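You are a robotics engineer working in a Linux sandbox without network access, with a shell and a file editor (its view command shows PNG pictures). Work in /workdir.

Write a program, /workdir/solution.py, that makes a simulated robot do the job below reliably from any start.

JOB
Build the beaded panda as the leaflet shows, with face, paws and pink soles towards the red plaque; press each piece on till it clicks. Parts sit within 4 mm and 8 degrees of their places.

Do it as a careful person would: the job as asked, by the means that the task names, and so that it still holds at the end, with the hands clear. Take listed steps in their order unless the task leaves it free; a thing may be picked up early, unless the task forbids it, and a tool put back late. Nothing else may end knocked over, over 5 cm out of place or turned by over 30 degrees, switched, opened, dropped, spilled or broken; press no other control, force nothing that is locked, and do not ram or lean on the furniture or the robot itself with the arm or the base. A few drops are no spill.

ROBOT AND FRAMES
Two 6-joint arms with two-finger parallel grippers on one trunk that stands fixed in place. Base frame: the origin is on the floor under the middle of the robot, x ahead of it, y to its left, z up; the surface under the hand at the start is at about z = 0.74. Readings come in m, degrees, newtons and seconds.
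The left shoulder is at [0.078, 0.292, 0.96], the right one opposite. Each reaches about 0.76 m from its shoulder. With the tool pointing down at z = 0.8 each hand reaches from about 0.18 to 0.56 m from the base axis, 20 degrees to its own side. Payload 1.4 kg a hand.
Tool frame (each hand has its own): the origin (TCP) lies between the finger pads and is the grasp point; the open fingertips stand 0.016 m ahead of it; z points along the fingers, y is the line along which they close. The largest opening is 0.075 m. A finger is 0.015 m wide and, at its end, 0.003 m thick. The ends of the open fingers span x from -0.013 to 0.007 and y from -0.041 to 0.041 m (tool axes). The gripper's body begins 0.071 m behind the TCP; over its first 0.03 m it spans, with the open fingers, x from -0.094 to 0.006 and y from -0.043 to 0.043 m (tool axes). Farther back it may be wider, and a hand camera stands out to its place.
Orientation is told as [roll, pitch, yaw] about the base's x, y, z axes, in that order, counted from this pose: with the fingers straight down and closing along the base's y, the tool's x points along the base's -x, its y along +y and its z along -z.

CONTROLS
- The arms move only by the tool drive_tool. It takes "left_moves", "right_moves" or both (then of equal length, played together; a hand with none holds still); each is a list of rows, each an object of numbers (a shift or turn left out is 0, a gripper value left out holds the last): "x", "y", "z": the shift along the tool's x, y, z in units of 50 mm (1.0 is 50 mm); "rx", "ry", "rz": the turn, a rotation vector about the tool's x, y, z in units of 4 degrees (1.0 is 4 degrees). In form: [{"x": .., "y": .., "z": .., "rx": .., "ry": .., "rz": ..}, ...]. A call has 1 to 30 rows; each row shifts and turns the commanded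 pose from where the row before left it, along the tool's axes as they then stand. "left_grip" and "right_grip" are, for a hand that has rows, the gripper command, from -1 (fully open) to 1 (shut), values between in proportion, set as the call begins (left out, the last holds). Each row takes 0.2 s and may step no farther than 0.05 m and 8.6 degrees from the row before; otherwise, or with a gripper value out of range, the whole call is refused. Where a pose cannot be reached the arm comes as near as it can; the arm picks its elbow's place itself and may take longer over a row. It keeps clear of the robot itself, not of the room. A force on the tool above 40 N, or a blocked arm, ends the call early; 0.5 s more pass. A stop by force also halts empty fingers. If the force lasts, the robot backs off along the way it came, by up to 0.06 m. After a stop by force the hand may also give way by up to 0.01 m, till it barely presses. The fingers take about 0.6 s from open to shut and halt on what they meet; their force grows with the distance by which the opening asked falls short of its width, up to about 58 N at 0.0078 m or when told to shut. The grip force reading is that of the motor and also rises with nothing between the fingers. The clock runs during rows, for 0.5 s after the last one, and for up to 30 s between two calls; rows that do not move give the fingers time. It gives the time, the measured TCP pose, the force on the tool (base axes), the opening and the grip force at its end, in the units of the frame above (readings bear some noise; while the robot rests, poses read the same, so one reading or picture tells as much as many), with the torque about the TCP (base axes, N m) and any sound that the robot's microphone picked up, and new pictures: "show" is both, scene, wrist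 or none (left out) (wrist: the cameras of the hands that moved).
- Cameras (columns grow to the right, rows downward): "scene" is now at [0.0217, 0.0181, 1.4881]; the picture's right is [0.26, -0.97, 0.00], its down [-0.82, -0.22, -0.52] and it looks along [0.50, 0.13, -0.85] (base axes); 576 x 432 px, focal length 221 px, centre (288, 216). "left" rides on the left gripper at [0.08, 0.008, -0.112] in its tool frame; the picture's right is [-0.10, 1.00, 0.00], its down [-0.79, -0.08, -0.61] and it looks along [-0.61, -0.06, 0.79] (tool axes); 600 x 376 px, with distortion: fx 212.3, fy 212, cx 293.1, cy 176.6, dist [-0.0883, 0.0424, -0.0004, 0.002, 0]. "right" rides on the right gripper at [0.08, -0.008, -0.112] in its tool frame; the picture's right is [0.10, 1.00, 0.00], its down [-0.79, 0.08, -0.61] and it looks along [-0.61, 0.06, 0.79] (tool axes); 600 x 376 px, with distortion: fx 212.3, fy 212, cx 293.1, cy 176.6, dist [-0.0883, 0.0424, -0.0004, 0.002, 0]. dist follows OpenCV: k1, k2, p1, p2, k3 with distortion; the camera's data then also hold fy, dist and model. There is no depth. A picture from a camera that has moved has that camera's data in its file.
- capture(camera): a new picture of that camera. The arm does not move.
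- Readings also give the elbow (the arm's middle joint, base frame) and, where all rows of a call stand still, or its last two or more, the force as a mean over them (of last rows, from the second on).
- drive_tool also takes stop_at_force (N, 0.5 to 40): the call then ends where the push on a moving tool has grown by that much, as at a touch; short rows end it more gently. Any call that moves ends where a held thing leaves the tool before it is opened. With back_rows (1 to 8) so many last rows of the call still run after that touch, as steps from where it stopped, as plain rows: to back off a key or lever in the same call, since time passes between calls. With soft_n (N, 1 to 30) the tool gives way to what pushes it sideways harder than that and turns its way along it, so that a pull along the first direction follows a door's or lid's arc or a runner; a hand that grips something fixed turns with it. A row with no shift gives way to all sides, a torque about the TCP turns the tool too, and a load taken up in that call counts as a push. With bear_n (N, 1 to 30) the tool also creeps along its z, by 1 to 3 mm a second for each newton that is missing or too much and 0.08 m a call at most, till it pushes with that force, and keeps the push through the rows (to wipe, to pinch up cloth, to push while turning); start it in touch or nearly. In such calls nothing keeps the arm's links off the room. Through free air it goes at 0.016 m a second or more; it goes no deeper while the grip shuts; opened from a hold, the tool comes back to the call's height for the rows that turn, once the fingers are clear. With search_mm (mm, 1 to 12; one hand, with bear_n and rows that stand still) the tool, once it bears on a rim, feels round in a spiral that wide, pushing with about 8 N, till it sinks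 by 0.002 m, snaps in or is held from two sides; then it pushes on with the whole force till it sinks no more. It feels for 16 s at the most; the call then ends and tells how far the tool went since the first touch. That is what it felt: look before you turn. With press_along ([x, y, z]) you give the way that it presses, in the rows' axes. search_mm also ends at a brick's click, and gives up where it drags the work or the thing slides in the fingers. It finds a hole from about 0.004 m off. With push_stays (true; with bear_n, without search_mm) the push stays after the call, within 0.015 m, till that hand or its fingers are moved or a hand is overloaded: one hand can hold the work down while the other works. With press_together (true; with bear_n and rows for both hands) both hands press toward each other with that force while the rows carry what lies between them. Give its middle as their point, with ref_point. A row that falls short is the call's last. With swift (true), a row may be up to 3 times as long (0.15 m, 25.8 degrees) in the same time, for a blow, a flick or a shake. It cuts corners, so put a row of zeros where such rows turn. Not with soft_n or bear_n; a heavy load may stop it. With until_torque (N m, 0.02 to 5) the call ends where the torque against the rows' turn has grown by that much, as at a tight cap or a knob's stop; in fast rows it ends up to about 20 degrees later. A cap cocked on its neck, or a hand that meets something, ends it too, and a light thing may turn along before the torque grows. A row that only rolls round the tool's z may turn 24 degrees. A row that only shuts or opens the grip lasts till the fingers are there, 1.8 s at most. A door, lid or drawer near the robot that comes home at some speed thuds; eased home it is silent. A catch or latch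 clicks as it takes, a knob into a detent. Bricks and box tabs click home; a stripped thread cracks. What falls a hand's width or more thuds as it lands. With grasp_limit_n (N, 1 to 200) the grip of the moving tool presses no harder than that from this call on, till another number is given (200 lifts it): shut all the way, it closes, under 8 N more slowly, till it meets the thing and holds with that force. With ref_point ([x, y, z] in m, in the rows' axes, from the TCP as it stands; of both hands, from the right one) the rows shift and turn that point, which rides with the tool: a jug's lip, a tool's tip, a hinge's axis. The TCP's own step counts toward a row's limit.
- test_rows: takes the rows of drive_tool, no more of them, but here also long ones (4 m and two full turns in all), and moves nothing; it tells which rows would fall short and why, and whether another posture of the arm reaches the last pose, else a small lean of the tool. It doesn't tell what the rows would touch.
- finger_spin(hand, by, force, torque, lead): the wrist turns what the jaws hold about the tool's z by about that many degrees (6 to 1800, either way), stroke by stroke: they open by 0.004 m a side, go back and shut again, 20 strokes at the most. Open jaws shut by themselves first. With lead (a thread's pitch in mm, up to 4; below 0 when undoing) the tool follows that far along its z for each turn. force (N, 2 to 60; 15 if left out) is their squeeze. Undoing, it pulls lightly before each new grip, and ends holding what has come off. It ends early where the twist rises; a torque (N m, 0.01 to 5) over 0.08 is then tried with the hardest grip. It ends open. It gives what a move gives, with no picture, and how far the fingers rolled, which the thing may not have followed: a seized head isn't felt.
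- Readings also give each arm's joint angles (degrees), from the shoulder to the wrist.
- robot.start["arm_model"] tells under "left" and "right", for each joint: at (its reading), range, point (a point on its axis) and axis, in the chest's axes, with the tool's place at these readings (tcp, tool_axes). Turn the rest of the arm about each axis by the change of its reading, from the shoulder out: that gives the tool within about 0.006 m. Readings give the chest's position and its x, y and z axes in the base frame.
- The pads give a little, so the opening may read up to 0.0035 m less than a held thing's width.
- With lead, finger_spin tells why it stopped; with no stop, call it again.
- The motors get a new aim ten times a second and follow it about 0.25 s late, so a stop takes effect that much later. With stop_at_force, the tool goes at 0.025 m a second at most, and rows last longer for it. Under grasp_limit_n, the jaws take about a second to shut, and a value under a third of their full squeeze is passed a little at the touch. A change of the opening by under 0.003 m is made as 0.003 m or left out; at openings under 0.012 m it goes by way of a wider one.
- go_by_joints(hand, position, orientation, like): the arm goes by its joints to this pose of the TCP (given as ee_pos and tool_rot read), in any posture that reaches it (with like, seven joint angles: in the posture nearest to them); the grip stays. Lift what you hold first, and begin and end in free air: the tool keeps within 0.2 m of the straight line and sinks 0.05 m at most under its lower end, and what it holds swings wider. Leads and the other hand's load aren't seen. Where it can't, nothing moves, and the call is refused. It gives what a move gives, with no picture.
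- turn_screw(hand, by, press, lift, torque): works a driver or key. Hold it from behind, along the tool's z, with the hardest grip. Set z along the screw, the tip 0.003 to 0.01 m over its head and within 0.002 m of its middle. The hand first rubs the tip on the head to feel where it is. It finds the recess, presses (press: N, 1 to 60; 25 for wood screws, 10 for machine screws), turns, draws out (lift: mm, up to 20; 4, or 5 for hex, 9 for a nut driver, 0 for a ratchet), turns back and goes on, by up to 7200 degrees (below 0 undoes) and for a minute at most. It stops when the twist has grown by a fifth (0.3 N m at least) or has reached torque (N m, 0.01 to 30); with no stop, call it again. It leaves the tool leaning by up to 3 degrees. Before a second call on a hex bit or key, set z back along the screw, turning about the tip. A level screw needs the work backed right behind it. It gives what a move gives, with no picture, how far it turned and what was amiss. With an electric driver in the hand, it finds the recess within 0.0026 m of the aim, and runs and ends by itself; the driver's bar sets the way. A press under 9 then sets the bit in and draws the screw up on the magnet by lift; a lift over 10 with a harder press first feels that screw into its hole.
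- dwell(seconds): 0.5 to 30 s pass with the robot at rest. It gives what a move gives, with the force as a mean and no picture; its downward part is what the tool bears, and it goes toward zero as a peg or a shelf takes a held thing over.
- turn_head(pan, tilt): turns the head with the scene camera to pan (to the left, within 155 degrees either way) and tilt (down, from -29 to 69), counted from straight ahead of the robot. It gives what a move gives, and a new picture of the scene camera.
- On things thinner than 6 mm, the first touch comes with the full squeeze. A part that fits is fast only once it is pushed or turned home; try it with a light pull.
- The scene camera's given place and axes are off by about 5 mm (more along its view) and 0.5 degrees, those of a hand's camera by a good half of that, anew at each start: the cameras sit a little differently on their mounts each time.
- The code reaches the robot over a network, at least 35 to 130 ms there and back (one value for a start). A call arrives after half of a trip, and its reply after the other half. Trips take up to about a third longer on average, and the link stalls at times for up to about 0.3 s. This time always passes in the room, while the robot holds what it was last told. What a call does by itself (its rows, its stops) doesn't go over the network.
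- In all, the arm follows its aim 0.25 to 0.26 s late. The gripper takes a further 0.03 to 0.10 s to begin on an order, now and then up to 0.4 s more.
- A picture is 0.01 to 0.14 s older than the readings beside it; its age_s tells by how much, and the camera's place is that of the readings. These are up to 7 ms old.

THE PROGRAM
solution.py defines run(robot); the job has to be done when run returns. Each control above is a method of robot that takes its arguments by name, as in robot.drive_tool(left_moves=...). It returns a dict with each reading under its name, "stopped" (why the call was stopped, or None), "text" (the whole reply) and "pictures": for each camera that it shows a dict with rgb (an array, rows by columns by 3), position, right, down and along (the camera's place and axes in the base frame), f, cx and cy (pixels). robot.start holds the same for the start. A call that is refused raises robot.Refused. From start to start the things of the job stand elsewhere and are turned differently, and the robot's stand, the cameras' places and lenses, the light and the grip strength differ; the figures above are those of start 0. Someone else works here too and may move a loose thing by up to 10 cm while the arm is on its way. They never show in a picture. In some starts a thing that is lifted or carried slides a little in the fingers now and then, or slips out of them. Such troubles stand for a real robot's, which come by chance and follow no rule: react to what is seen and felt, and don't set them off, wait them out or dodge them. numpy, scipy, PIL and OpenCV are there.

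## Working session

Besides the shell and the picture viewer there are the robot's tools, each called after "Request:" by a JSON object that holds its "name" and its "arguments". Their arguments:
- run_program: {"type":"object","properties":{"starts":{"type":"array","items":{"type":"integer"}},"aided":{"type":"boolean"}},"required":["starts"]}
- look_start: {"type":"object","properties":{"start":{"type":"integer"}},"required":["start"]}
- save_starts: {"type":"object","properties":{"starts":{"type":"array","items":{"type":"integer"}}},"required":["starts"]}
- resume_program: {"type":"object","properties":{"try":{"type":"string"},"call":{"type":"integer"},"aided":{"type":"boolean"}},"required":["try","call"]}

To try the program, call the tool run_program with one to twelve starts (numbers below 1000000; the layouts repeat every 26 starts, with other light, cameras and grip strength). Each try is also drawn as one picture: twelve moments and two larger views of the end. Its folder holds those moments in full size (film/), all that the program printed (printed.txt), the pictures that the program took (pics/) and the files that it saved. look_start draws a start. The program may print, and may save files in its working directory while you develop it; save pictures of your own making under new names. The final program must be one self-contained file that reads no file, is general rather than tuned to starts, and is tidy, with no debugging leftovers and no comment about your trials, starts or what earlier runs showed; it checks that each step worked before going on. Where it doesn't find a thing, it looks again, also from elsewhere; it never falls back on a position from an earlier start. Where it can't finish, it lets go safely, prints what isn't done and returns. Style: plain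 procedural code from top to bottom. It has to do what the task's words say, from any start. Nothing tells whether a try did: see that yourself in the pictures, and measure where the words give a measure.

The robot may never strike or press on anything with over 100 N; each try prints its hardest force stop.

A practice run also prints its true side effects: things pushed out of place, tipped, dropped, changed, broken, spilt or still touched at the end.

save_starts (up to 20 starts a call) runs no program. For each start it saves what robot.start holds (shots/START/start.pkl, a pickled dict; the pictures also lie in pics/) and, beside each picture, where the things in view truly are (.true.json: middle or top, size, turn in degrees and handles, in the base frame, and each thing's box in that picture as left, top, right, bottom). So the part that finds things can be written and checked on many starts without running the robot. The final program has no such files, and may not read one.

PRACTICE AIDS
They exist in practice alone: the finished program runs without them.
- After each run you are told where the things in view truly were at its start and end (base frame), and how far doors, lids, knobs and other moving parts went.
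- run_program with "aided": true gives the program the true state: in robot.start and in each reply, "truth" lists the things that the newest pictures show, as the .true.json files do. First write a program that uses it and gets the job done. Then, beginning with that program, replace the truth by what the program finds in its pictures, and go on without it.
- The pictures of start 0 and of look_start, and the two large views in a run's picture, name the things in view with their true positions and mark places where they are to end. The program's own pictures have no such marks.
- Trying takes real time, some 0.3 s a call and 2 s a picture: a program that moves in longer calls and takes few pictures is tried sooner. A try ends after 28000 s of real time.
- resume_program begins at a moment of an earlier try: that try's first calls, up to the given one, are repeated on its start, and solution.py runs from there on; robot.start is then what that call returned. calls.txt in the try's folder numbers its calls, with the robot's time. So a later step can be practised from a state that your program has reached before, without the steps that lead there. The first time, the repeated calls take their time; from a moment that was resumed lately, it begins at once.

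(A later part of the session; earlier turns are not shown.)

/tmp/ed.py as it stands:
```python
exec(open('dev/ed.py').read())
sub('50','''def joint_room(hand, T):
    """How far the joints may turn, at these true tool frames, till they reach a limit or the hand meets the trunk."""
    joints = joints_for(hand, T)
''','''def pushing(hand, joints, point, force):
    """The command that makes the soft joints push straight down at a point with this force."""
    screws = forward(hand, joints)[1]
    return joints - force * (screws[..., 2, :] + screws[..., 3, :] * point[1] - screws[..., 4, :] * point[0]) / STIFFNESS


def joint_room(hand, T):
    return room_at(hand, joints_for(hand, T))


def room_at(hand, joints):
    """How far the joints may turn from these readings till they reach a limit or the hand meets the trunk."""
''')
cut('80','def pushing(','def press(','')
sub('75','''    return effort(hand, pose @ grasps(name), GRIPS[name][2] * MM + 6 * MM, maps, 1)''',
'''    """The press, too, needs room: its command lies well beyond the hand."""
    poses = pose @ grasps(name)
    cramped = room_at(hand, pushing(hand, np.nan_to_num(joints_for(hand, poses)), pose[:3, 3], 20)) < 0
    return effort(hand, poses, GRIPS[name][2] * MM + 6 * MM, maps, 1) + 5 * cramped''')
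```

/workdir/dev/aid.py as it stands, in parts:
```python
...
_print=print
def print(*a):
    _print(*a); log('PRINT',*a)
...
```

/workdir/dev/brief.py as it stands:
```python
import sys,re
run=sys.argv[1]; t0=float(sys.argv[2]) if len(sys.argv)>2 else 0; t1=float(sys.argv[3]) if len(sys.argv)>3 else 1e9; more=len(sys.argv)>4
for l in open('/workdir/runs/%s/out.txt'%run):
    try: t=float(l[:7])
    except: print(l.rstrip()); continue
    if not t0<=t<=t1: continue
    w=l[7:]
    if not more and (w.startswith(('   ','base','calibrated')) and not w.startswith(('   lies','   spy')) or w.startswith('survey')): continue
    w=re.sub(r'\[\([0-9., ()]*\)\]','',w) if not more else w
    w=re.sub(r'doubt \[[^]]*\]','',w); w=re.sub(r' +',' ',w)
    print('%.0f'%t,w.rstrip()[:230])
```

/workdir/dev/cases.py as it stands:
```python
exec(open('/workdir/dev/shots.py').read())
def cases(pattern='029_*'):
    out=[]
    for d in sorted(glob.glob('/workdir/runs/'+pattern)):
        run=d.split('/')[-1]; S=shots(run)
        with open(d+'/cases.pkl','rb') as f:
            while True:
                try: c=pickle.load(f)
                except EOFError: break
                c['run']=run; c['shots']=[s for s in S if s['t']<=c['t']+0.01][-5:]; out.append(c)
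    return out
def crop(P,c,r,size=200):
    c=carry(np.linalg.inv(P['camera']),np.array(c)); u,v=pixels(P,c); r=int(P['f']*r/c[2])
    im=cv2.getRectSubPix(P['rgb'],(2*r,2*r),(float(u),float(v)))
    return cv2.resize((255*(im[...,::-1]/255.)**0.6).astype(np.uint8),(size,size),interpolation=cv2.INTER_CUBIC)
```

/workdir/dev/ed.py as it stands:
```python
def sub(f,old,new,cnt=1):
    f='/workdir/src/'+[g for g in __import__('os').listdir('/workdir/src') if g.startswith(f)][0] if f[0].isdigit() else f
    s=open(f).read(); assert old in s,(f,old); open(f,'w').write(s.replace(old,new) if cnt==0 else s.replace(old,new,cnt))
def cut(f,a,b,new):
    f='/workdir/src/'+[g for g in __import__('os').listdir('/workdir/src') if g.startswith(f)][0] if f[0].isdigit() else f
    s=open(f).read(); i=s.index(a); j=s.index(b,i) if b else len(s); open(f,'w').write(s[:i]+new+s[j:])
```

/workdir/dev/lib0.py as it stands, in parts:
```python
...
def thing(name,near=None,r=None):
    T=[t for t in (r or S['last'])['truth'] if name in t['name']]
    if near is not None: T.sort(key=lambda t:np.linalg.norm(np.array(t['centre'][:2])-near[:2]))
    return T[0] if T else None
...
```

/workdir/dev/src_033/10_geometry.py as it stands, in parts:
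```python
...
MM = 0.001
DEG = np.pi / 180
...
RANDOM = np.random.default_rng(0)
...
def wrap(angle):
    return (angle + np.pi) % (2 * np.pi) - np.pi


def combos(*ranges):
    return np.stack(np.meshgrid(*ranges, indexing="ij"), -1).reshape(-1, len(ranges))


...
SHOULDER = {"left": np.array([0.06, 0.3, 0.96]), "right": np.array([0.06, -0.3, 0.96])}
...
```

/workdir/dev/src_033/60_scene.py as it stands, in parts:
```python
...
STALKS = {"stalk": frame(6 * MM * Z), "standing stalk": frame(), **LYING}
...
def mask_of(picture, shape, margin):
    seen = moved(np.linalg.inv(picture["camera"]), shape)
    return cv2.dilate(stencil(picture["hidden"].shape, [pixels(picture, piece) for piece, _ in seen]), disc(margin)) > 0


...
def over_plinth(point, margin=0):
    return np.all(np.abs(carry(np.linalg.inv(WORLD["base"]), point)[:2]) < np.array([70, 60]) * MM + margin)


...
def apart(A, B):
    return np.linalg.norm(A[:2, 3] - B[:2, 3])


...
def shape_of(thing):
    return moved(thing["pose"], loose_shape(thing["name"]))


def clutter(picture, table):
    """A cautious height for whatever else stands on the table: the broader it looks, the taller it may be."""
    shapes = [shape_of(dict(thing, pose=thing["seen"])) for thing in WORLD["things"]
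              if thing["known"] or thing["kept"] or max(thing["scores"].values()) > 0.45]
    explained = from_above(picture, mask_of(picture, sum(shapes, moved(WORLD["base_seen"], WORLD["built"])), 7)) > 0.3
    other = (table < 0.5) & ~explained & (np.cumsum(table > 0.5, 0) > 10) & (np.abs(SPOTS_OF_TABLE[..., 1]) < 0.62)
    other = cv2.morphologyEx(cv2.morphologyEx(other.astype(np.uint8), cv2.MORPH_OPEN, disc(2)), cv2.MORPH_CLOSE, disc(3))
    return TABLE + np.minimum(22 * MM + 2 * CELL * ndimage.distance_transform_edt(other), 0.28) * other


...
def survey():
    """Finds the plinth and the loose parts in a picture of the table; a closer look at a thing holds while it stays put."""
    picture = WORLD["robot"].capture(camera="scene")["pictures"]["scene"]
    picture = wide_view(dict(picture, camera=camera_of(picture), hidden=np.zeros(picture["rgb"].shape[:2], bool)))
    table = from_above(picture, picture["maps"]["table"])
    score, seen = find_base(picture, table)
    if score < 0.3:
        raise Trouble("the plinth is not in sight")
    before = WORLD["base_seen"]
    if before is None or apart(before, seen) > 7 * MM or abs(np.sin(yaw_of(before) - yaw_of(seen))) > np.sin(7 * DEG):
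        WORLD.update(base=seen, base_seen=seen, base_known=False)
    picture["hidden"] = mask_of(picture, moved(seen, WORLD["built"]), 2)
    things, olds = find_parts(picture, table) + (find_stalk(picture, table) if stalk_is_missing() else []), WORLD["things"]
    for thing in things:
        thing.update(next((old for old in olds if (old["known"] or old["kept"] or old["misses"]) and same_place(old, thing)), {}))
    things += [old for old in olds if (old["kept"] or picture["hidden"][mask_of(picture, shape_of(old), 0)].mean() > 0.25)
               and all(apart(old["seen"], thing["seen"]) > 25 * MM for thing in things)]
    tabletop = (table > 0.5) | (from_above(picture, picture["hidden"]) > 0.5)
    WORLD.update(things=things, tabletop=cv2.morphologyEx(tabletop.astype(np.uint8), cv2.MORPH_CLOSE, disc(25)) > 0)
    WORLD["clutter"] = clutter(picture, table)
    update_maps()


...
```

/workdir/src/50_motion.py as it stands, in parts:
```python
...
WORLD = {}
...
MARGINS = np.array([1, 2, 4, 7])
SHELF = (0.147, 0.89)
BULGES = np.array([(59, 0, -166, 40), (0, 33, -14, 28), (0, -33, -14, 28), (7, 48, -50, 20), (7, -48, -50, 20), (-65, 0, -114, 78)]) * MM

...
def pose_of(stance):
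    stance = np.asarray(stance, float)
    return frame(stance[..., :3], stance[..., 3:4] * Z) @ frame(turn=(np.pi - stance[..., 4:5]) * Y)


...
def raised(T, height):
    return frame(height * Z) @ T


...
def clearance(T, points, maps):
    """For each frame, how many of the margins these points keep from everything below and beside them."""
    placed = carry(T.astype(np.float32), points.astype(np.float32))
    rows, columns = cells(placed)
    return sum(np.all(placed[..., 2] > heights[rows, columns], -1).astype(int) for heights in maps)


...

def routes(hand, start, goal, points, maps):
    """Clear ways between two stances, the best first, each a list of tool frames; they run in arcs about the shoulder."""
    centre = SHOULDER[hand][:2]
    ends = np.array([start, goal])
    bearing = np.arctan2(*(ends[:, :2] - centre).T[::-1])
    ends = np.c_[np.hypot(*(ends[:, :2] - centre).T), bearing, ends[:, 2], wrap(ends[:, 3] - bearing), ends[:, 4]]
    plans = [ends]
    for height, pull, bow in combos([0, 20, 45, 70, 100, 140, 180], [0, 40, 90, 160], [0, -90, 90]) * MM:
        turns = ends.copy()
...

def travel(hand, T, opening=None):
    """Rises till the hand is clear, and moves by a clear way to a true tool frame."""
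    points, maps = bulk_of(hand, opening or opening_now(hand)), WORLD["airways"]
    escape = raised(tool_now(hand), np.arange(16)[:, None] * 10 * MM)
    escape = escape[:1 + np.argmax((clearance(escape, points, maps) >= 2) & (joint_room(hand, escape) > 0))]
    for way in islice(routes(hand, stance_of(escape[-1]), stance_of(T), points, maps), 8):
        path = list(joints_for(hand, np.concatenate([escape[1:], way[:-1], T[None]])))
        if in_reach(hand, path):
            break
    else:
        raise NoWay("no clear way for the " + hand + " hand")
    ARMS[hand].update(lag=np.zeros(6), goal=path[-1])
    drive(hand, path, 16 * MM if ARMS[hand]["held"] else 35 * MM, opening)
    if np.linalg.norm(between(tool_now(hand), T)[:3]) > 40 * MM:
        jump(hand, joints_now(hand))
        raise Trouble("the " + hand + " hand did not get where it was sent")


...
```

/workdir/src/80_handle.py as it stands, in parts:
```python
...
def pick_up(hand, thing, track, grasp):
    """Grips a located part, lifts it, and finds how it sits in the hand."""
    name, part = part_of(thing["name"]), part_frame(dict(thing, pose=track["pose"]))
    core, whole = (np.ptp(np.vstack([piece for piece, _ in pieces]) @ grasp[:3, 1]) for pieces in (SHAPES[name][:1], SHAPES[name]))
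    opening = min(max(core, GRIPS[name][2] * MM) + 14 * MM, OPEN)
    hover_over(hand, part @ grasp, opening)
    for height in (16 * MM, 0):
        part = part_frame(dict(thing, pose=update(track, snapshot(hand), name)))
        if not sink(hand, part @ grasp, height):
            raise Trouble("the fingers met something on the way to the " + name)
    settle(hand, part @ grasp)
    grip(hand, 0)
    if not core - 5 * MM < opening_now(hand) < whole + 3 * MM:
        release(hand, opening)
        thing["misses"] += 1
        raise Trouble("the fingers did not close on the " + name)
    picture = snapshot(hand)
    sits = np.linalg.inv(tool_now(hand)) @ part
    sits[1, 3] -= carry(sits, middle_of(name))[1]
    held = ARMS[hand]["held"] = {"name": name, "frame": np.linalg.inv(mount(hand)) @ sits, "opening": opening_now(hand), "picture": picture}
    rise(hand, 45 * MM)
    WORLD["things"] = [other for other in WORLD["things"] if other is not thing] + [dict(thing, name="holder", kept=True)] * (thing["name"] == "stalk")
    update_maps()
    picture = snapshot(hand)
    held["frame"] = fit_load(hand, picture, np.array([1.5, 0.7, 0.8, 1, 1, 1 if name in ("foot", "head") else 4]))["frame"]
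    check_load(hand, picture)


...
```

```bash
cd /workdir; cat > /tmp/p1.py <<'EOF'
exec(open('dev/ed.py').read())
cut('50','def routes(','def travel(','''def way_plans(ends):
    """Two lists of plans for a way between two ends, the shortest first: plain ones, and odd ones drawn by chance."""
    plain = [ends]
    for height, pull, bow in combos([0, 20, 45, 70, 100, 140, 180], [0, 40, 90, 160], [0, -90, 90]) * MM:
        turns = ends.copy()
        turns[:, 2] = np.maximum(ends[:, 2], ends[:, 2].min() + height)
        turns[:, 0] = np.minimum(ends[:, 0], ends[:, 0].max() - pull)
        middle = [turns.mean(0) + [bow, 0, 0, 0, 0]] if bow else []
        plain.append(np.array([ends[0], turns[0], *middle, turns[1], ends[1]]))
    strays = RANDOM.normal([0, 0, 25 * MM, 0, 0], [70 * MM, 12 * DEG, 40 * MM, 20 * DEG, 15 * DEG], (500, 2, 5))
    odd = [np.array([ends[0], *(ends + 0.2 * (ends[::-1] - ends) + stray), ends[1]]) for stray in strays]
    return [sorted(plans, key=lambda plan: np.linalg.norm(np.diff(plan, axis=0) * WAY_SCALE, axis=1).sum()) for plans in (plain, odd)]


def routes(hand, start, goal, points, maps):
    """Clear ways between two stances, the best first, each a list of tool frames; they run in arcs about the shoulder."""
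    centre = SHOULDER[hand][:2]
    ends = np.array([start, goal])
    bearing = np.arctan2(*(ends[:, :2] - centre).T[::-1])
    for plans in way_plans(np.c_[np.hypot(*(ends[:, :2] - centre).T), bearing, ends[:, 2], wrap(ends[:, 3] - bearing), ends[:, 4]]):
        tight = []
        for plan in plans:
            legs = [np.linspace(a, b, int(np.linalg.norm((b - a) * WAY_SCALE) / (12 * MM)) + 2)[1:]
                    for a, b in zip(plan, plan[1:]) if np.any(a != b) or len(plan) == 2] or [plan[-1:]]
            legs = [pose_of(np.c_[centre + leg[:, :1] * np.c_[np.cos(leg[:, 1]), np.sin(leg[:, 1])], leg[:, 2], leg[:, 3] + leg[:, 1], leg[:, 4]])
                    for leg in legs]
            poses = np.concatenate(legs)
            # The hand may be nearer to things at the two ends than on the way.
            from_end = np.minimum(np.arange(len(poses)), np.arange(len(poses))[::-1])
            if np.any(joint_room(hand, poses) < np.where(from_end < 2, -0.5, 1) * DEG):
                continue
            kept = clearance(raised(poses, -np.minimum(from_end, 3)[:, None] * 4 * MM), points, maps)
            score = (kept + np.maximum(2 - from_end, 0) * (kept > 0)).min()
            way = np.concatenate([np.concatenate([leg[:-1][::-2][::-1], leg[-1:], leg[-1:]]) for leg in legs])[:-1]
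            if score >= len(MARGINS):
                yield way
            elif score >= 2:
                tight.append((-score, len(tight), way))
        yield from (way for _, _, way in sorted(tight))


''')
sub('50','SHELF = (0.147, 0.89)\n','WAY_SCALE = np.array([1, 0.45, 1.5, 0.1, 0.15])\nSHELF = (0.147, 0.89)\n')
sub('80','''    WORLD["things"] = [other for other in WORLD["things"] if other is not thing] + [dict(thing, name="holder", kept=True)] * (thing["name"] == "stalk")
''','''    WORLD["things"] = [other for other in WORLD["things"] if other is not thing and not (name == "stalk" and other["name"] in STALKS)]
    WORLD["things"] += [dict(thing, name="holder", kept=True)] * (thing["name"] == "stalk")
''')
sub('60','''    things += [old for old in olds if (old["kept"] or picture["hidden"][mask_of(picture, shape_of(old), 0)].mean() > 0.25)
               and all(apart(old["seen"], thing["seen"]) > 25 * MM for thing in things)]
''','''    things += [old for old in olds if (old["kept"] or behind_base(picture, old)) and all(apart(old["seen"], thing["seen"]) > 25 * MM for thing in things)]
''')
sub('60','def clutter(picture, table):','''def behind_base(picture, thing):
    return picture["hidden"][mask_of(picture, shape_of(thing), 0)].mean() > 0.25 and (thing["known"] or not over_plinth(thing["pose"][:3, 3]))


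def clutter(picture, table):''')
EOF
python /tmp/p1.py; sed -i 's/^    print(. from.,stance_of(escape\[-1\]).*$/    import time;t0=time.time();R=list(routes(hand,stance_of(escape[-1]),stance_of(G),points,maps));print(" from",stance_of(escape[-1])\/[MM,MM,MM,DEG,DEG],"to",stance_of(G)\/[MM,MM,MM,DEG,DEG],"routes",len(R),time.time()-t0, R and np.array([stance_of(T) for T in R[0][::3]])\/[MM,MM,MM,DEG,DEG])/' /tmp/t8.py;  OMP_NUM_THREADS=1 python /tmp/t8.py 033_start50:1256 030_start44:922 030_start44:1086.8 030_start48:1325.9 2>&1 | tail -60
```

```text
033_start50:1256 left hover 34 room 26.493901906855562 kept [0 4 4 4 4 4 4 4 4 4 4 4] 
 escape [4 4 4 4 4 4 4 4 4 4 4 4 4 4 4 4] [ 16.  12.   6.  -8. -57. -57. -57. -57. -57. -57. -57. -57. -57. -57. -57. -57.]
 from [426.64 -96.75 904.94   9.49  29.92] to [583.33  68.4  905.2  -48.14  30.03] routes 31 0.9476299285888672 [[426.75 -92.51 910.6    6.36  29.81]
 [426.64 -67.34 944.57 -12.46  29.14]
 [426.12 -54.92 961.55 -21.87  28.8 ]
 [473.51 -41.38 942.79 -30.72  32.13]
 [502.   -30.67 931.53 -36.03  34.13]
 [545.18  16.07 918.37 -42.09  32.08]
 [583.33  68.4  905.2  -48.14  30.03]]
Traceback (most recent call last):
  File "/tmp/t8.py", line 22, in <module>
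    run,t=a.split(':'); hand,T=setup(run,float(t))
                               ~~~~~^^^^^^^^^^^^^^
  File "/tmp/t8.py", line 20, in setup
    return h,holding_at(h,(WORLD['base'] if plan[3]!='None' else frame())@target)
             ~~~~~~~~~~^^^^^^^^^^^^^^^^^^^^^^^^^^^^^^^^^^^^^^^^^^^^^^^^^^^^^^^^^^
  File "/workdir/src/80_handle.py", line 135, in holding_at
    return T @ np.linalg.inv(mount(hand) @ ARMS[hand]["held"]["frame"])
                                           ~~~~~~~~~~~~~~~~~~^^^^^^^^^
TypeError: 'NoneType' object is not subscriptable
```

```bash
cd /workdir; for a in 030_start44:1086.8 030_start48:1325.9 031_start5:1109.4; do OMP_NUM_THREADS=1 python /tmp/t8.py $a 2>&1 | tail -12; done; python dev/brief.py 030_start44 850 1150 | cut -c1-200;  python dev/brief.py 030_start48 1250 1400 | cut -c1-200
```

```text
 from [190.66  19.87 820.16  -9.38 -30.88] to [ 516.19  264.81  932.49 -110.7   -30.25] routes 2 0.5239026546478271 [[ 198.66   31.08  822.72  -13.48  -29.51]
 [ 218.58   65.66  830.42  -25.8   -25.39]
 [ 232.41  100.95  838.11  -38.11  -21.27]
 [ 237.08  118.56  841.96  -44.27  -19.21]
 [ 277.28   97.81  845.85  -61.08  -19.24]
 [ 328.57   77.56  850.53  -81.25  -19.28]
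 [ 382.79   62.66  855.2  -101.41  -19.31]
 [ 439.48   53.38  859.87 -121.58  -19.35]
 [ 459.96   70.98  867.49 -123.59  -20.39]
 [ 487.01  129.39  888.01 -119.52  -23.5 ]
 [ 505.6   190.85  908.54 -115.45  -26.62]
 [ 515.42  254.16  929.06 -111.38  -29.73]]
Traceback (most recent call last):
  File "/tmp/t8.py", line 22, in <module>
    run,t=a.split(':'); hand,T=setup(run,float(t))
                               ~~~~~^^^^^^^^^^^^^^
  File "/tmp/t8.py", line 20, in setup
    return h,holding_at(h,(WORLD['base'] if plan[3]!='None' else frame())@target)
             ~~~~~~~~~~^^^^^^^^^^^^^^^^^^^^^^^^^^^^^^^^^^^^^^^^^^^^^^^^^^^^^^^^^^
  File "/workdir/src/80_handle.py", line 135, in holding_at
    return T @ np.linalg.inv(mount(hand) @ ARMS[hand]["held"]["frame"])
                                           ~~~~~~~~~~~~~~~~~~^^^^^^^^^
TypeError: 'NoneType' object is not subscriptable
Traceback (most recent call last):
  File "/tmp/t8.py", line 22, in <module>
    run,t=a.split(':'); hand,T=setup(run,float(t))
                               ~~~~~^^^^^^^^^^^^^^
  File "/tmp/t8.py", line 20, in setup
    return h,holding_at(h,(WORLD['base'] if plan[3]!='None' else frame())@target)
             ~~~~~~~~~~^^^^^^^^^^^^^^^^^^^^^^^^^^^^^^^^^^^^^^^^^^^^^^^^^^^^^^^^^^
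  File "/workdir/src/80_handle.py", line 135, in holding_at
    return T @ np.linalg.inv(mount(hand) @ ARMS[hand]["held"]["frame"])
                                           ~~~~~~~~~~~~~~~~~~^^^^^^^^^
TypeError: 'NoneType' object is not subscriptable
851 located left ear [523.5 102.5 740.1] yaw -0.0 TRUE-est [ 7.5 -0.5 -0.1] yaw 0.0 tilt 0
851 plan ear left 0.6 (5, 2, 133.7) grasp [-30. 20.] [ 5. 2. 133.7] yaw 0.0
900 PRESSED ON [ 5. 2. 133.7] yaw 0.0
910 plan stalk left 0.0 (50, -13, 22) grasp [-0. 10.] [ 50. -13. 22.] yaw 0.0
922 PRINT no clear way for the left hand
931 plan stalk left 0.0 (50, -13, 22) grasp [-0. 10.] [ 50. -13. 22.] yaw 0.0
968 located left stalk [401.3 81.7 740.7] yaw 23.7 TRUE-est [ 7.7 -1.7 5.3] yaw 1.3 tilt 0
968 plan stalk left 0.0 (50, -13, 22) grasp [-0. 10.] [ 50. -13. 22.] yaw 0.0
1018 PRESSED ON [ 50. -13. 22.] yaw 0.0
1029 plan sprig left 6.6 (50, -13, 138) grasp [-15. -30.] [ 50. -13. 138.] yaw -120.0
1065 located left sprig [186.9 16.9 742.1] yaw 5.9 TRUE-est [ 9.6 -1.6 -2.1] yaw 0.1 tilt 0
1065 plan sprig left 6.6 (50, -13, 138) grasp [-15. -30.] [ 50. -13. 138.] yaw -120.0
1087 PRINT no clear way for the left hand
1126 put down [399. -33. 740.] yaw 75.0
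1137 plan sprig left 0.0 (50, -13, 138) grasp [-75. 20.] [ 50. -13. 138.] yaw 0.0
1264 PRESSED ON [-12. 2. 91.7] yaw 0.0
1278 plan ear right 0.6 (-29, 2, 133.7) grasp [-0. 20.] [-29. 2. 133.7] yaw 0.0
1326 located right ear [ 482.4 -115. 739.1] yaw -0.0 TRUE-est [-5.4 1. 0.9] yaw 0.0 tilt 0
1326 plan ear right 0.6 (-29, 2, 133.7) grasp [-0. 20.] [-29. 2. 133.7] yaw 0.0
1326 PRINT no clear way for the right hand
1336 plan ear right 0.6 (-29, 2, 133.7) grasp [-0. 20.] [-29. 2. 133.7] yaw 0.0
1378 located right ear [ 482.7 -116.2 739.5] yaw -0.0 TRUE-est [-5.7 2.2 0.5] yaw 0.0 tilt 0
1378 plan ear right 0.6 (-29, 2, 133.7) grasp [-0. 20.] [-29. 2. 133.7] yaw 0.0
```

```bash
cd /workdir; cat src/*.py dev/aid.py > solution.py; python -c "
import ast,sys
ast.parse(open('solution.py').read()); print('ok')"; cd /tmp && OMP_NUM_THREADS=1 python -c "
exec(open('/workdir/solution.py').read()); _print('imports')"; cd /workdir; cp -r src dev/src_034; python -m pyflakes src/*.py 2>/dev/null | head -3
```

```text
ok
imports
```

Request:
{"name": "run_program", "arguments": {"starts": [60,61,62,63,64,65,66,67,68,69,70,71], "aided": true}}

```text
start 60: the program ran to its end; ended at 1194 s after 791 calls; force stops 0; side effects: none; picture: runs/034_start60/film.png
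truly, at the start (base frame, m): panda plinth middle [0.489, 0.223, 0.757], turned -102.0 degrees; panda body middle [0.346, 0.36, 0.769], turned -32.0 degrees; panda shoulder yoke middle [0.466, 0.05, 0.753], turned 155.0 degrees; panda head middle [0.363, 0.266, 0.765], turned 118.0 degrees; panda ear middle [0.498, -0.059, 0.749], turned -24.0 degrees; panda foot middle [0.316, 0.194, 0.751], turned 82.0 degrees; panda ear middle [0.589, 0.335, 0.749], turned 25.0 degrees; panda foot middle [0.531, 0.385, 0.751], turned -30.0 degrees; panda tail middle [0.38, 0.198, 0.749], turned 112.0 degrees; bamboo stalk middle [0.436, -0.043, 0.808], turned -90.0 degrees; bamboo sprig middle [0.58, 0.046, 0.753], turned -111.0 degrees; stalk holder middle [0.436, -0.043, 0.755], turned -90.0 degrees
truly, at the end (base frame, m): panda plinth middle [0.488, 0.223, 0.757], turned -102.0 degrees; panda body middle [0.493, 0.234, 0.791], turned -133.0 degrees; panda shoulder yoke middle [0.484, 0.236, 0.826], turned -103.0 degrees; panda head middle [0.49, 0.235, 0.857], turned -105.0 degrees; panda ear middle [0.488, 0.218, 0.883], turned -81.0 degrees; panda foot middle [0.459, 0.264, 0.773], turned -103.0 degrees; panda ear middle [0.496, 0.25, 0.884], turned -79.0 degrees; panda foot middle [0.45, 0.221, 0.773], turned -102.0 degrees; panda tail middle [0.532, 0.226, 0.771], turned 85.0 degrees; bamboo stalk middle [0.466, 0.177, 0.824], turned 168.0 degrees; bamboo sprig middle [0.461, 0.181, 0.891], turned 139.0 degrees
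The panda is built.

start 61: the program ran to its end; ended at 1266 s after 844 calls; force stops 0; side effects: none; picture: runs/034_start61/film.png
truly, at the start (base frame, m): panda plinth middle [0.533, 0.167, 0.757], turned -89.0 degrees; panda body middle [0.423, 0.36, 0.769], turned 161.0 degrees; panda shoulder yoke middle [0.291, -0.106, 0.753], turned 63.0 degrees; panda head middle [0.29, 0.246, 0.765], turned -68.0 degrees; panda ear middle [0.427, 0.009, 0.749], turned -5.0 degrees; panda foot middle [0.289, 0.138, 0.751], turned -155.0 degrees; panda ear middle [0.498, -0.041, 0.749], turned 145.0 degrees; panda foot middle [0.415, 0.063, 0.751], turned -16.0 degrees; panda tail middle [0.302, 0.064, 0.749], turned 106.0 degrees; bamboo stalk middle [0.515, -0.168, 0.808], turned -105.0 degrees; bamboo sprig middle [0.53, 0.038, 0.753], turned 108.0 degrees; stalk holder middle [0.515, -0.168, 0.755], turned -105.0 degrees; sample sign middle [0.665, 0.348, 0.757], turned -84.0 degrees
truly, at the end (base frame, m): panda plinth middle [0.51, 0.183, 0.757], turned -90.0 degrees; panda body middle [0.512, 0.195, 0.791], turned 71.0 degrees; panda shoulder yoke middle [0.504, 0.195, 0.826], turned -90.0 degrees; panda head middle [0.51, 0.195, 0.857], turned -90.0 degrees; panda ear middle [0.513, 0.212, 0.883], turned -94.0 degrees; panda foot middle [0.473, 0.173, 0.773], turned -90.0 degrees; panda ear middle [0.513, 0.179, 0.883], turned 100.0 degrees; panda foot middle [0.473, 0.217, 0.773], turned -91.0 degrees; bamboo stalk middle [0.498, 0.133, 0.824], turned 0.0 degrees; bamboo sprig middle [0.492, 0.137, 0.891], turned 150.0 degrees
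The panda is built.

start 62: the program ran to its end; ended at 1166 s after 862 calls; force stops 0; side effects: none; picture: runs/034_start62/film.png
truly, at the start (base frame, m): panda plinth middle [0.549, 0.205, 0.757], turned 94.0 degrees; panda body middle [0.511, 0.507, 0.769], turned -175.0 degrees; panda shoulder yoke middle [0.409, 0.129, 0.753], turned -38.0 degrees; panda head middle [0.558, 0.394, 0.765], turned -176.0 degrees; panda ear middle [0.446, 0.257, 0.749], turned -33.0 degrees; panda foot middle [0.509, 0.315, 0.751], turned 55.0 degrees; panda ear middle [0.482, -0.153, 0.749], turned -48.0 degrees; panda foot middle [0.673, 0.283, 0.751], turned -124.0 degrees; panda tail middle [0.653, 0.194, 0.749], turned 101.0 degrees; bamboo stalk middle [0.604, 0.076, 0.808], turned -73.0 degrees; bamboo sprig middle [0.464, 0.022, 0.753], turned 136.0 degrees; stalk holder middle [0.604, 0.076, 0.755], turned -73.0 degrees
truly, at the end (base frame, m): panda plinth middle [0.547, 0.206, 0.757], turned 94.0 degrees; panda body middle [0.546, 0.194, 0.791], turned -81.0 degrees; panda shoulder yoke middle [0.554, 0.194, 0.826], turned 94.0 degrees; panda head middle [0.548, 0.194, 0.857], turned 92.0 degrees; panda ear middle [0.545, 0.21, 0.883], turned -44.0 degrees; panda ear middle [0.546, 0.177, 0.883], turned 45.0 degrees; panda foot middle [0.583, 0.218, 0.773], turned 96.0 degrees; panda tail middle [0.505, 0.191, 0.771], turned 133.0 degrees; bamboo stalk middle [0.555, 0.257, 0.824], turned -41.0 degrees; bamboo sprig middle [0.549, 0.253, 0.891], turned -146.0 degrees
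The panda is built.

start 63: the program ran to its end; ended at 1357 s after 891 calls; force stops 0; side effects: none; picture: runs/034_start63/film.png
truly, at the start (base frame, m): panda plinth middle [0.448, 0.06, 0.757], turned 100.0 degrees; panda body middle [0.371, 0.194, 0.769], turned -89.0 degrees; panda shoulder yoke middle [0.582, -0.145, 0.753], turned 93.0 degrees; panda head middle [0.499, 0.232, 0.765], turned -59.0 degrees; panda ear middle [0.407, -0.212, 0.749], turned -38.0 degrees; panda foot middle [0.561, 0.305, 0.751], turned 76.0 degrees; panda ear middle [0.597, 0.058, 0.749], turned 62.0 degrees; panda foot middle [0.408, -0.094, 0.751], turned 169.0 degrees; panda tail middle [0.541, -0.316, 0.749], turned 34.0 degrees; bamboo stalk middle [0.474, -0.123, 0.808], turned -87.0 degrees; bamboo sprig middle [0.613, -0.252, 0.753], turned -12.0 degrees; stalk holder middle [0.474, -0.123, 0.755], turned -87.0 degrees
truly, at the end (base frame, m): panda plinth middle [0.479, 0.12, 0.757], turned 112.0 degrees; panda body middle [0.482, 0.108, 0.791], turned 24.0 degrees; panda shoulder yoke middle [0.49, 0.111, 0.826], turned 112.0 degrees; panda head middle [0.484, 0.109, 0.857], turned 109.0 degrees; panda ear middle [0.487, 0.092, 0.883], turned 75.0 degrees; panda ear middle [0.476, 0.123, 0.883], turned -50.0 degrees; panda foot middle [0.51, 0.143, 0.773], turned 110.0 degrees; panda tail middle [0.444, 0.093, 0.771], turned 145.0 degrees; bamboo stalk middle [0.472, 0.171, 0.824], turned 22.0 degrees; bamboo sprig middle [0.479, 0.17, 0.891], turned -8.0 degrees
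the plinth is not where it seemed to be
The panda is built.

start 64: the program ran to its end; ended at 1754 s after 1149 calls; force stops 0; side effects: none; picture: runs/034_start64/film.png
truly, at the start (base frame, m): panda plinth middle [0.535, 0.13, 0.757], turned -90.0 degrees; panda body middle [0.427, 0.258, 0.769], turned 74.0 degrees; panda shoulder yoke middle [0.546, -0.03, 0.753], turned 65.0 degrees; panda head middle [0.635, 0.269, 0.765], turned -146.0 degrees; panda ear middle [0.339, 0.091, 0.749], turned -38.0 degrees; panda foot middle [0.409, 0.077, 0.751], turned -109.0 degrees; panda ear middle [0.642, -0.039, 0.749], turned -139.0 degrees; panda foot middle [0.35, 0.141, 0.751], turned -31.0 degrees; panda tail middle [0.42, 0.159, 0.749], turned -172.0 degrees; bamboo stalk middle [0.408, -0.054, 0.808], turned -68.0 degrees; bamboo sprig middle [0.526, -0.149, 0.753], turned 165.0 degrees
truly, at the end (base frame, m): panda plinth middle [0.531, 0.149, 0.757], turned -70.0 degrees; panda body middle [0.529, 0.161, 0.791], turned 4.0 degrees; panda shoulder yoke middle [0.521, 0.158, 0.826], turned -69.0 degrees; panda head middle [0.527, 0.159, 0.857], turned -71.0 degrees; panda ear middle [0.524, 0.175, 0.884], turned 163.0 degrees; panda foot middle [0.5, 0.126, 0.773], turned -70.0 degrees; panda ear middle [0.535, 0.144, 0.883], turned 151.0 degrees; panda foot middle [0.485, 0.168, 0.773], turned -70.0 degrees; panda tail middle [0.567, 0.175, 0.771], turned 131.0 degrees; bamboo stalk middle [0.537, 0.098, 0.824], turned -159.0 degrees; bamboo sprig middle [0.53, 0.099, 0.891], turned 169.0 degrees
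the yoke has been moved
stopped in row 10 (left hand): the held thing left the tool; the commanded pose is now the measured one
The panda is built.

start 65: the program ran to its end; ended at 1615 s after 1049 calls; force stops 0; side effects: none; picture: runs/034_start65/film.png
truly, at the start (base frame, m): panda plinth middle [0.59, 0.099, 0.757], turned -175.0 degrees; panda body middle [0.405, 0.197, 0.769], turned -140.0 degrees; panda shoulder yoke middle [0.305, 0.13, 0.753], turned -167.0 degrees; panda head middle [0.446, 0.1, 0.765], turned -85.0 degrees; panda ear middle [0.579, -0.197, 0.749], turned -111.0 degrees; panda foot middle [0.524, -0.064, 0.751], turned -74.0 degrees; panda ear middle [0.45, -0.192, 0.749], turned 42.0 degrees; panda foot middle [0.42, -0.14, 0.751], turned -41.0 degrees; panda tail middle [0.556, 0.266, 0.749], turned -91.0 degrees; bamboo stalk middle [0.613, -0.128, 0.808], turned -81.0 degrees; bamboo sprig middle [0.366, -0.04, 0.753], turned -160.0 degrees
truly, at the end (base frame, m): panda plinth middle [0.502, 0.003, 0.757], turned -146.0 degrees; panda body middle [0.513, 0.008, 0.791], turned 134.0 degrees; panda shoulder yoke middle [0.509, 0.015, 0.826], turned -146.0 degrees; panda head middle [0.512, 0.011, 0.857], turned -145.0 degrees; panda ear middle [0.528, 0.019, 0.883], turned 178.0 degrees; panda foot middle [0.51, 0.053, 0.773], turned -147.0 degrees; panda ear middle [0.5, 0.0, 0.884], turned -75.0 degrees; panda foot middle [0.473, 0.028, 0.773], turned -146.0 degrees; bamboo stalk middle [0.454, -0.015, 0.824], turned -160.0 degrees; bamboo sprig middle [0.461, -0.018, 0.891], turned -23.0 degrees
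the ear is not where it seemed to be
The panda is built.

start 66: the program ran to its end; ended at 1351 s after 874 calls; force stops 0; side effects: none; picture: runs/034_start66/film.png
truly, at the start (base frame, m): panda plinth middle [0.452, 0.019, 0.757], turned -135.0 degrees; panda body middle [0.536, 0.284, 0.769], turned 81.0 degrees; panda shoulder yoke middle [0.359, -0.261, 0.753], turned -1.0 degrees; panda head middle [0.424, 0.272, 0.765], turned -53.0 degrees; panda ear middle [0.626, 0.149, 0.749], turned -80.0 degrees; panda foot middle [0.249, -0.034, 0.751], turned 17.0 degrees; panda foot middle [0.329, -0.11, 0.751], turned -140.0 degrees; panda tail middle [0.521, -0.121, 0.749], turned -135.0 degrees; bamboo stalk middle [0.408, -0.171, 0.808], turned -71.0 degrees; bamboo sprig middle [0.299, 0.032, 0.753], turned -80.0 degrees; stalk holder middle [0.408, -0.171, 0.755], turned -71.0 degrees
truly, at the end (base frame, m): panda plinth middle [0.452, 0.019, 0.757], turned -135.0 degrees; panda body middle [0.462, 0.026, 0.791], turned -54.0 degrees; panda shoulder yoke middle [0.456, 0.032, 0.826], turned -135.0 degrees; panda head middle [0.46, 0.028, 0.857], turned -135.0 degrees; panda ear middle [0.474, 0.038, 0.883], turned 174.0 degrees; panda foot middle [0.419, 0.038, 0.773], turned -136.0 degrees; panda ear middle [0.451, 0.014, 0.884], turned 15.0 degrees; panda foot middle [0.45, 0.069, 0.773], turned -135.0 degrees; panda tail middle [0.49, -0.003, 0.771], turned 74.0 degrees; bamboo stalk middle [0.408, -0.008, 0.824], turned 134.0 degrees; bamboo sprig middle [0.403, -0.013, 0.891], turned -134.0 degrees; stalk holder middle [0.406, -0.171, 0.755], turned -71.0 degrees
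the yoke is not where it seemed to be
The panda is built.

start 67: the program ran to its end; ended at 1146 s after 802 calls; force stops 0; side effects: none; picture: runs/034_start67/film.png
truly, at the start (base frame, m): panda plinth middle [0.53, 0.176, 0.757], turned -58.0 degrees; panda body middle [0.664, 0.29, 0.769], turned -83.0 degrees; panda shoulder yoke middle [0.471, -0.081, 0.753], turned 103.0 degrees; panda head middle [0.375, 0.324, 0.765], turned 113.0 degrees; panda ear middle [0.407, 0.073, 0.749], turned 165.0 degrees; panda foot middle [0.365, 0.219, 0.751], turned -88.0 degrees; panda ear middle [0.415, 0.019, 0.749], turned -50.0 degrees; panda foot middle [0.614, 0.391, 0.751], turned -48.0 degrees; panda tail middle [0.582, 0.05, 0.749], turned 99.0 degrees; bamboo stalk middle [0.56, -0.092, 0.808], turned -103.0 degrees; bamboo sprig middle [0.407, -0.171, 0.753], turned 132.0 degrees; stalk holder middle [0.56, -0.092, 0.755], turned -103.0 degrees
truly, at the end (base frame, m): panda plinth middle [0.528, 0.175, 0.757], turned -59.0 degrees; panda body middle [0.524, 0.187, 0.791], turned -141.0 degrees; panda shoulder yoke middle [0.516, 0.182, 0.826], turned -60.0 degrees; panda head middle [0.521, 0.185, 0.857], turned -60.0 degrees; panda ear middle [0.515, 0.201, 0.883], turned 105.0 degrees; panda foot middle [0.502, 0.148, 0.773], turned -60.0 degrees; panda ear middle [0.532, 0.172, 0.883], turned -111.0 degrees; panda foot middle [0.479, 0.186, 0.773], turned -62.0 degrees; bamboo stalk middle [0.543, 0.126, 0.824], turned -15.0 degrees; bamboo sprig middle [0.536, 0.126, 0.891], turned 179.0 degrees
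The panda is built.

start 68: the program ran to its end; ended at 1363 s after 934 calls; force stops 0; side effects: none; picture: runs/034_start68/film.png
truly, at the start (base frame, m): panda plinth middle [0.445, 0.01, 0.757], turned -13.0 degrees; panda body middle [0.608, -0.042, 0.769], turned 153.0 degrees; panda shoulder yoke middle [0.351, -0.12, 0.753], turned -173.0 degrees; panda head middle [0.507, -0.161, 0.765], turned 72.0 degrees; panda ear middle [0.454, -0.271, 0.749], turned -119.0 degrees; panda foot middle [0.57, 0.189, 0.751], turned 130.0 degrees; panda ear middle [0.644, -0.142, 0.749], turned -103.0 degrees; panda foot middle [0.431, 0.225, 0.751], turned -143.0 degrees; panda tail middle [0.454, 0.169, 0.749], turned 67.0 degrees; bamboo stalk middle [0.332, -0.222, 0.808], turned -69.0 degrees; bamboo sprig middle [0.583, -0.295, 0.753], turned 37.0 degrees; stalk holder middle [0.332, -0.222, 0.755], turned -69.0 degrees; sample sign middle [0.665, 0.298, 0.757], turned -84.0 degrees
truly, at the end (base frame, m): panda plinth middle [0.443, 0.008, 0.757], turned -12.0 degrees; panda body middle [0.431, 0.012, 0.791], turned 141.0 degrees; panda shoulder yoke middle [0.429, 0.004, 0.826], turned -14.0 degrees; panda head middle [0.431, 0.009, 0.857], turned -13.0 degrees; panda ear middle [0.416, 0.015, 0.884], turned -125.0 degrees; panda foot middle [0.402, -0.021, 0.773], turned -14.0 degrees; panda ear middle [0.448, 0.008, 0.883], turned -110.0 degrees; panda foot middle [0.445, -0.031, 0.773], turned -13.0 degrees; panda tail middle [0.44, 0.052, 0.771], turned 54.0 degrees; bamboo stalk middle [0.489, -0.015, 0.824], turned -102.0 degrees; bamboo sprig middle [0.496, -0.016, 0.891], turned -12.0 degrees; stalk holder middle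 [0.331, -0.222, 0.755], turned -69.0 degrees
The panda is built.

start 69: the program ran to its end; ended at 1175 s after 824 calls; force stops 0; side effects: none; picture: runs/034_start69/film.png
truly, at the start (base frame, m): panda plinth middle [0.509, 0.16, 0.757], turned 3.0 degrees; panda body middle [0.281, 0.019, 0.769], turned 158.0 degrees; panda shoulder yoke middle [0.457, -0.009, 0.753], turned -23.0 degrees; panda head middle [0.586, 0.285, 0.765], turned 171.0 degrees; panda ear middle [0.569, 0.059, 0.749], turned -155.0 degrees; panda foot middle [0.287, 0.285, 0.751], turned -178.0 degrees; panda ear middle [0.421, -0.145, 0.749], turned 173.0 degrees; panda foot middle [0.371, -0.008, 0.751], turned -124.0 degrees; panda tail middle [0.374, 0.139, 0.749], turned 45.0 degrees; bamboo stalk middle [0.367, -0.078, 0.808], turned -115.0 degrees; bamboo sprig middle [0.587, -0.035, 0.753], turned 72.0 degrees; stalk holder middle [0.367, -0.078, 0.755], turned -115.0 degrees; sample sign middle [0.665, 0.348, 0.757], turned -84.0 degrees
truly, at the end (base frame, m): panda plinth middle [0.509, 0.159, 0.757], turned 2.0 degrees; panda body middle [0.497, 0.161, 0.791], turned 161.0 degrees; panda shoulder yoke middle [0.497, 0.152, 0.826], turned 2.0 degrees; panda head middle [0.497, 0.158, 0.857], turned 3.0 degrees; panda ear middle [0.514, 0.162, 0.883], turned -152.0 degrees; panda foot middle [0.52, 0.123, 0.773], turned 1.0 degrees; panda ear middle [0.481, 0.16, 0.884], turned -168.0 degrees; panda foot middle [0.476, 0.121, 0.773], turned 1.0 degrees; bamboo stalk middle [0.559, 0.149, 0.824], turned -163.0 degrees; bamboo sprig middle [0.566, 0.15, 0.891], turned 3.0 degrees
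The panda is built.

start 70: the program ran to its end; ended at 1341 s after 940 calls; force stops 0; side effects: none; picture: runs/034_start70/film.png
truly, at the start (base frame, m): panda plinth middle [0.475, 0.261, 0.757], turned 25.0 degrees; panda body middle [0.451, 0.39, 0.769], turned 176.0 degrees; panda shoulder yoke middle [0.274, 0.096, 0.753], turned -82.0 degrees; panda head middle [0.269, 0.2, 0.765], turned -170.0 degrees; panda ear middle [0.531, 0.102, 0.749], turned 150.0 degrees; panda foot middle [0.337, 0.248, 0.751], turned 20.0 degrees; panda ear middle [0.449, -0.098, 0.749], turned 109.0 degrees; panda foot middle [0.389, 0.438, 0.751], turned -176.0 degrees; panda tail middle [0.337, 0.138, 0.749], turned -121.0 degrees; bamboo stalk middle [0.409, 0.08, 0.808], turned -65.0 degrees; bamboo sprig middle [0.203, 0.016, 0.753], turned 6.0 degrees; stalk holder middle [0.409, 0.08, 0.755], turned -65.0 degrees; leaflet middle [0.718, 0.165, 0.873], turned -96.0 degrees
truly, at the end (base frame, m): panda plinth middle [0.475, 0.261, 0.757], turned 26.0 degrees; panda body middle [0.463, 0.258, 0.791], turned -158.0 degrees; panda shoulder yoke middle [0.467, 0.25, 0.826], turned 26.0 degrees; panda head middle [0.464, 0.255, 0.857], turned 25.0 degrees; panda ear middle [0.478, 0.266, 0.883], turned 176.0 degrees; panda foot middle [0.5, 0.232, 0.773], turned 27.0 degrees; panda ear middle [0.449, 0.251, 0.884], turned 134.0 degrees; panda foot middle [0.46, 0.213, 0.773], turned 23.0 degrees; panda tail middle [0.446, 0.294, 0.771], turned -112.0 degrees; bamboo stalk middle [0.525, 0.272, 0.824], turned -63.0 degrees; bamboo sprig middle [0.525, 0.265, 0.891], turned -95.0 degrees
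the tail does not go on
the tail has been moved
The panda is built.

start 71: the program ran to its end; ended at 1132 s after 809 calls; force stops 0; side effects: none; picture: runs/034_start71/film.png
truly, at the start (base frame, m): panda plinth middle [0.404, 0.217, 0.757], turned -87.0 degrees; panda body middle [0.547, 0.267, 0.769], turned -173.0 degrees; panda shoulder yoke middle [0.308, 0.042, 0.753], turned -77.0 degrees; panda head middle [0.509, 0.04, 0.765], turned -91.0 degrees; panda ear middle [0.285, 0.137, 0.749], turned -115.0 degrees; panda foot middle [0.474, 0.36, 0.751], turned -109.0 degrees; panda ear middle [0.437, 0.002, 0.749], turned 41.0 degrees; panda foot middle [0.367, 0.108, 0.751], turned 108.0 degrees; panda tail middle [0.518, 0.137, 0.749], turned -89.0 degrees; bamboo stalk middle [0.43, -0.092, 0.808], turned -69.0 degrees; bamboo sprig middle [0.217, 0.067, 0.753], turned -166.0 degrees; stalk holder middle [0.43, -0.092, 0.755], turned -69.0 degrees; sample sign middle [0.615, 0.448, 0.757], turned -84.0 degrees
truly, at the end (base frame, m): panda plinth middle [0.403, 0.217, 0.757], turned -87.0 degrees; panda body middle [0.405, 0.229, 0.791], turned 101.0 degrees; panda shoulder yoke middle [0.396, 0.229, 0.826], turned -88.0 degrees; panda head middle [0.402, 0.229, 0.857], turned -87.0 degrees; panda ear middle [0.404, 0.245, 0.884], turned 159.0 degrees; panda foot middle [0.364, 0.249, 0.773], turned -89.0 degrees; panda ear middle [0.406, 0.212, 0.883], turned -46.0 degrees; panda foot middle [0.367, 0.205, 0.773], turned -89.0 degrees; panda tail middle [0.445, 0.231, 0.771], turned -160.0 degrees; bamboo stalk middle [0.394, 0.166, 0.824], turned -87.0 degrees; bamboo sprig middle [0.4, 0.17, 0.891], turned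 32.0 degrees
The panda is built.
```

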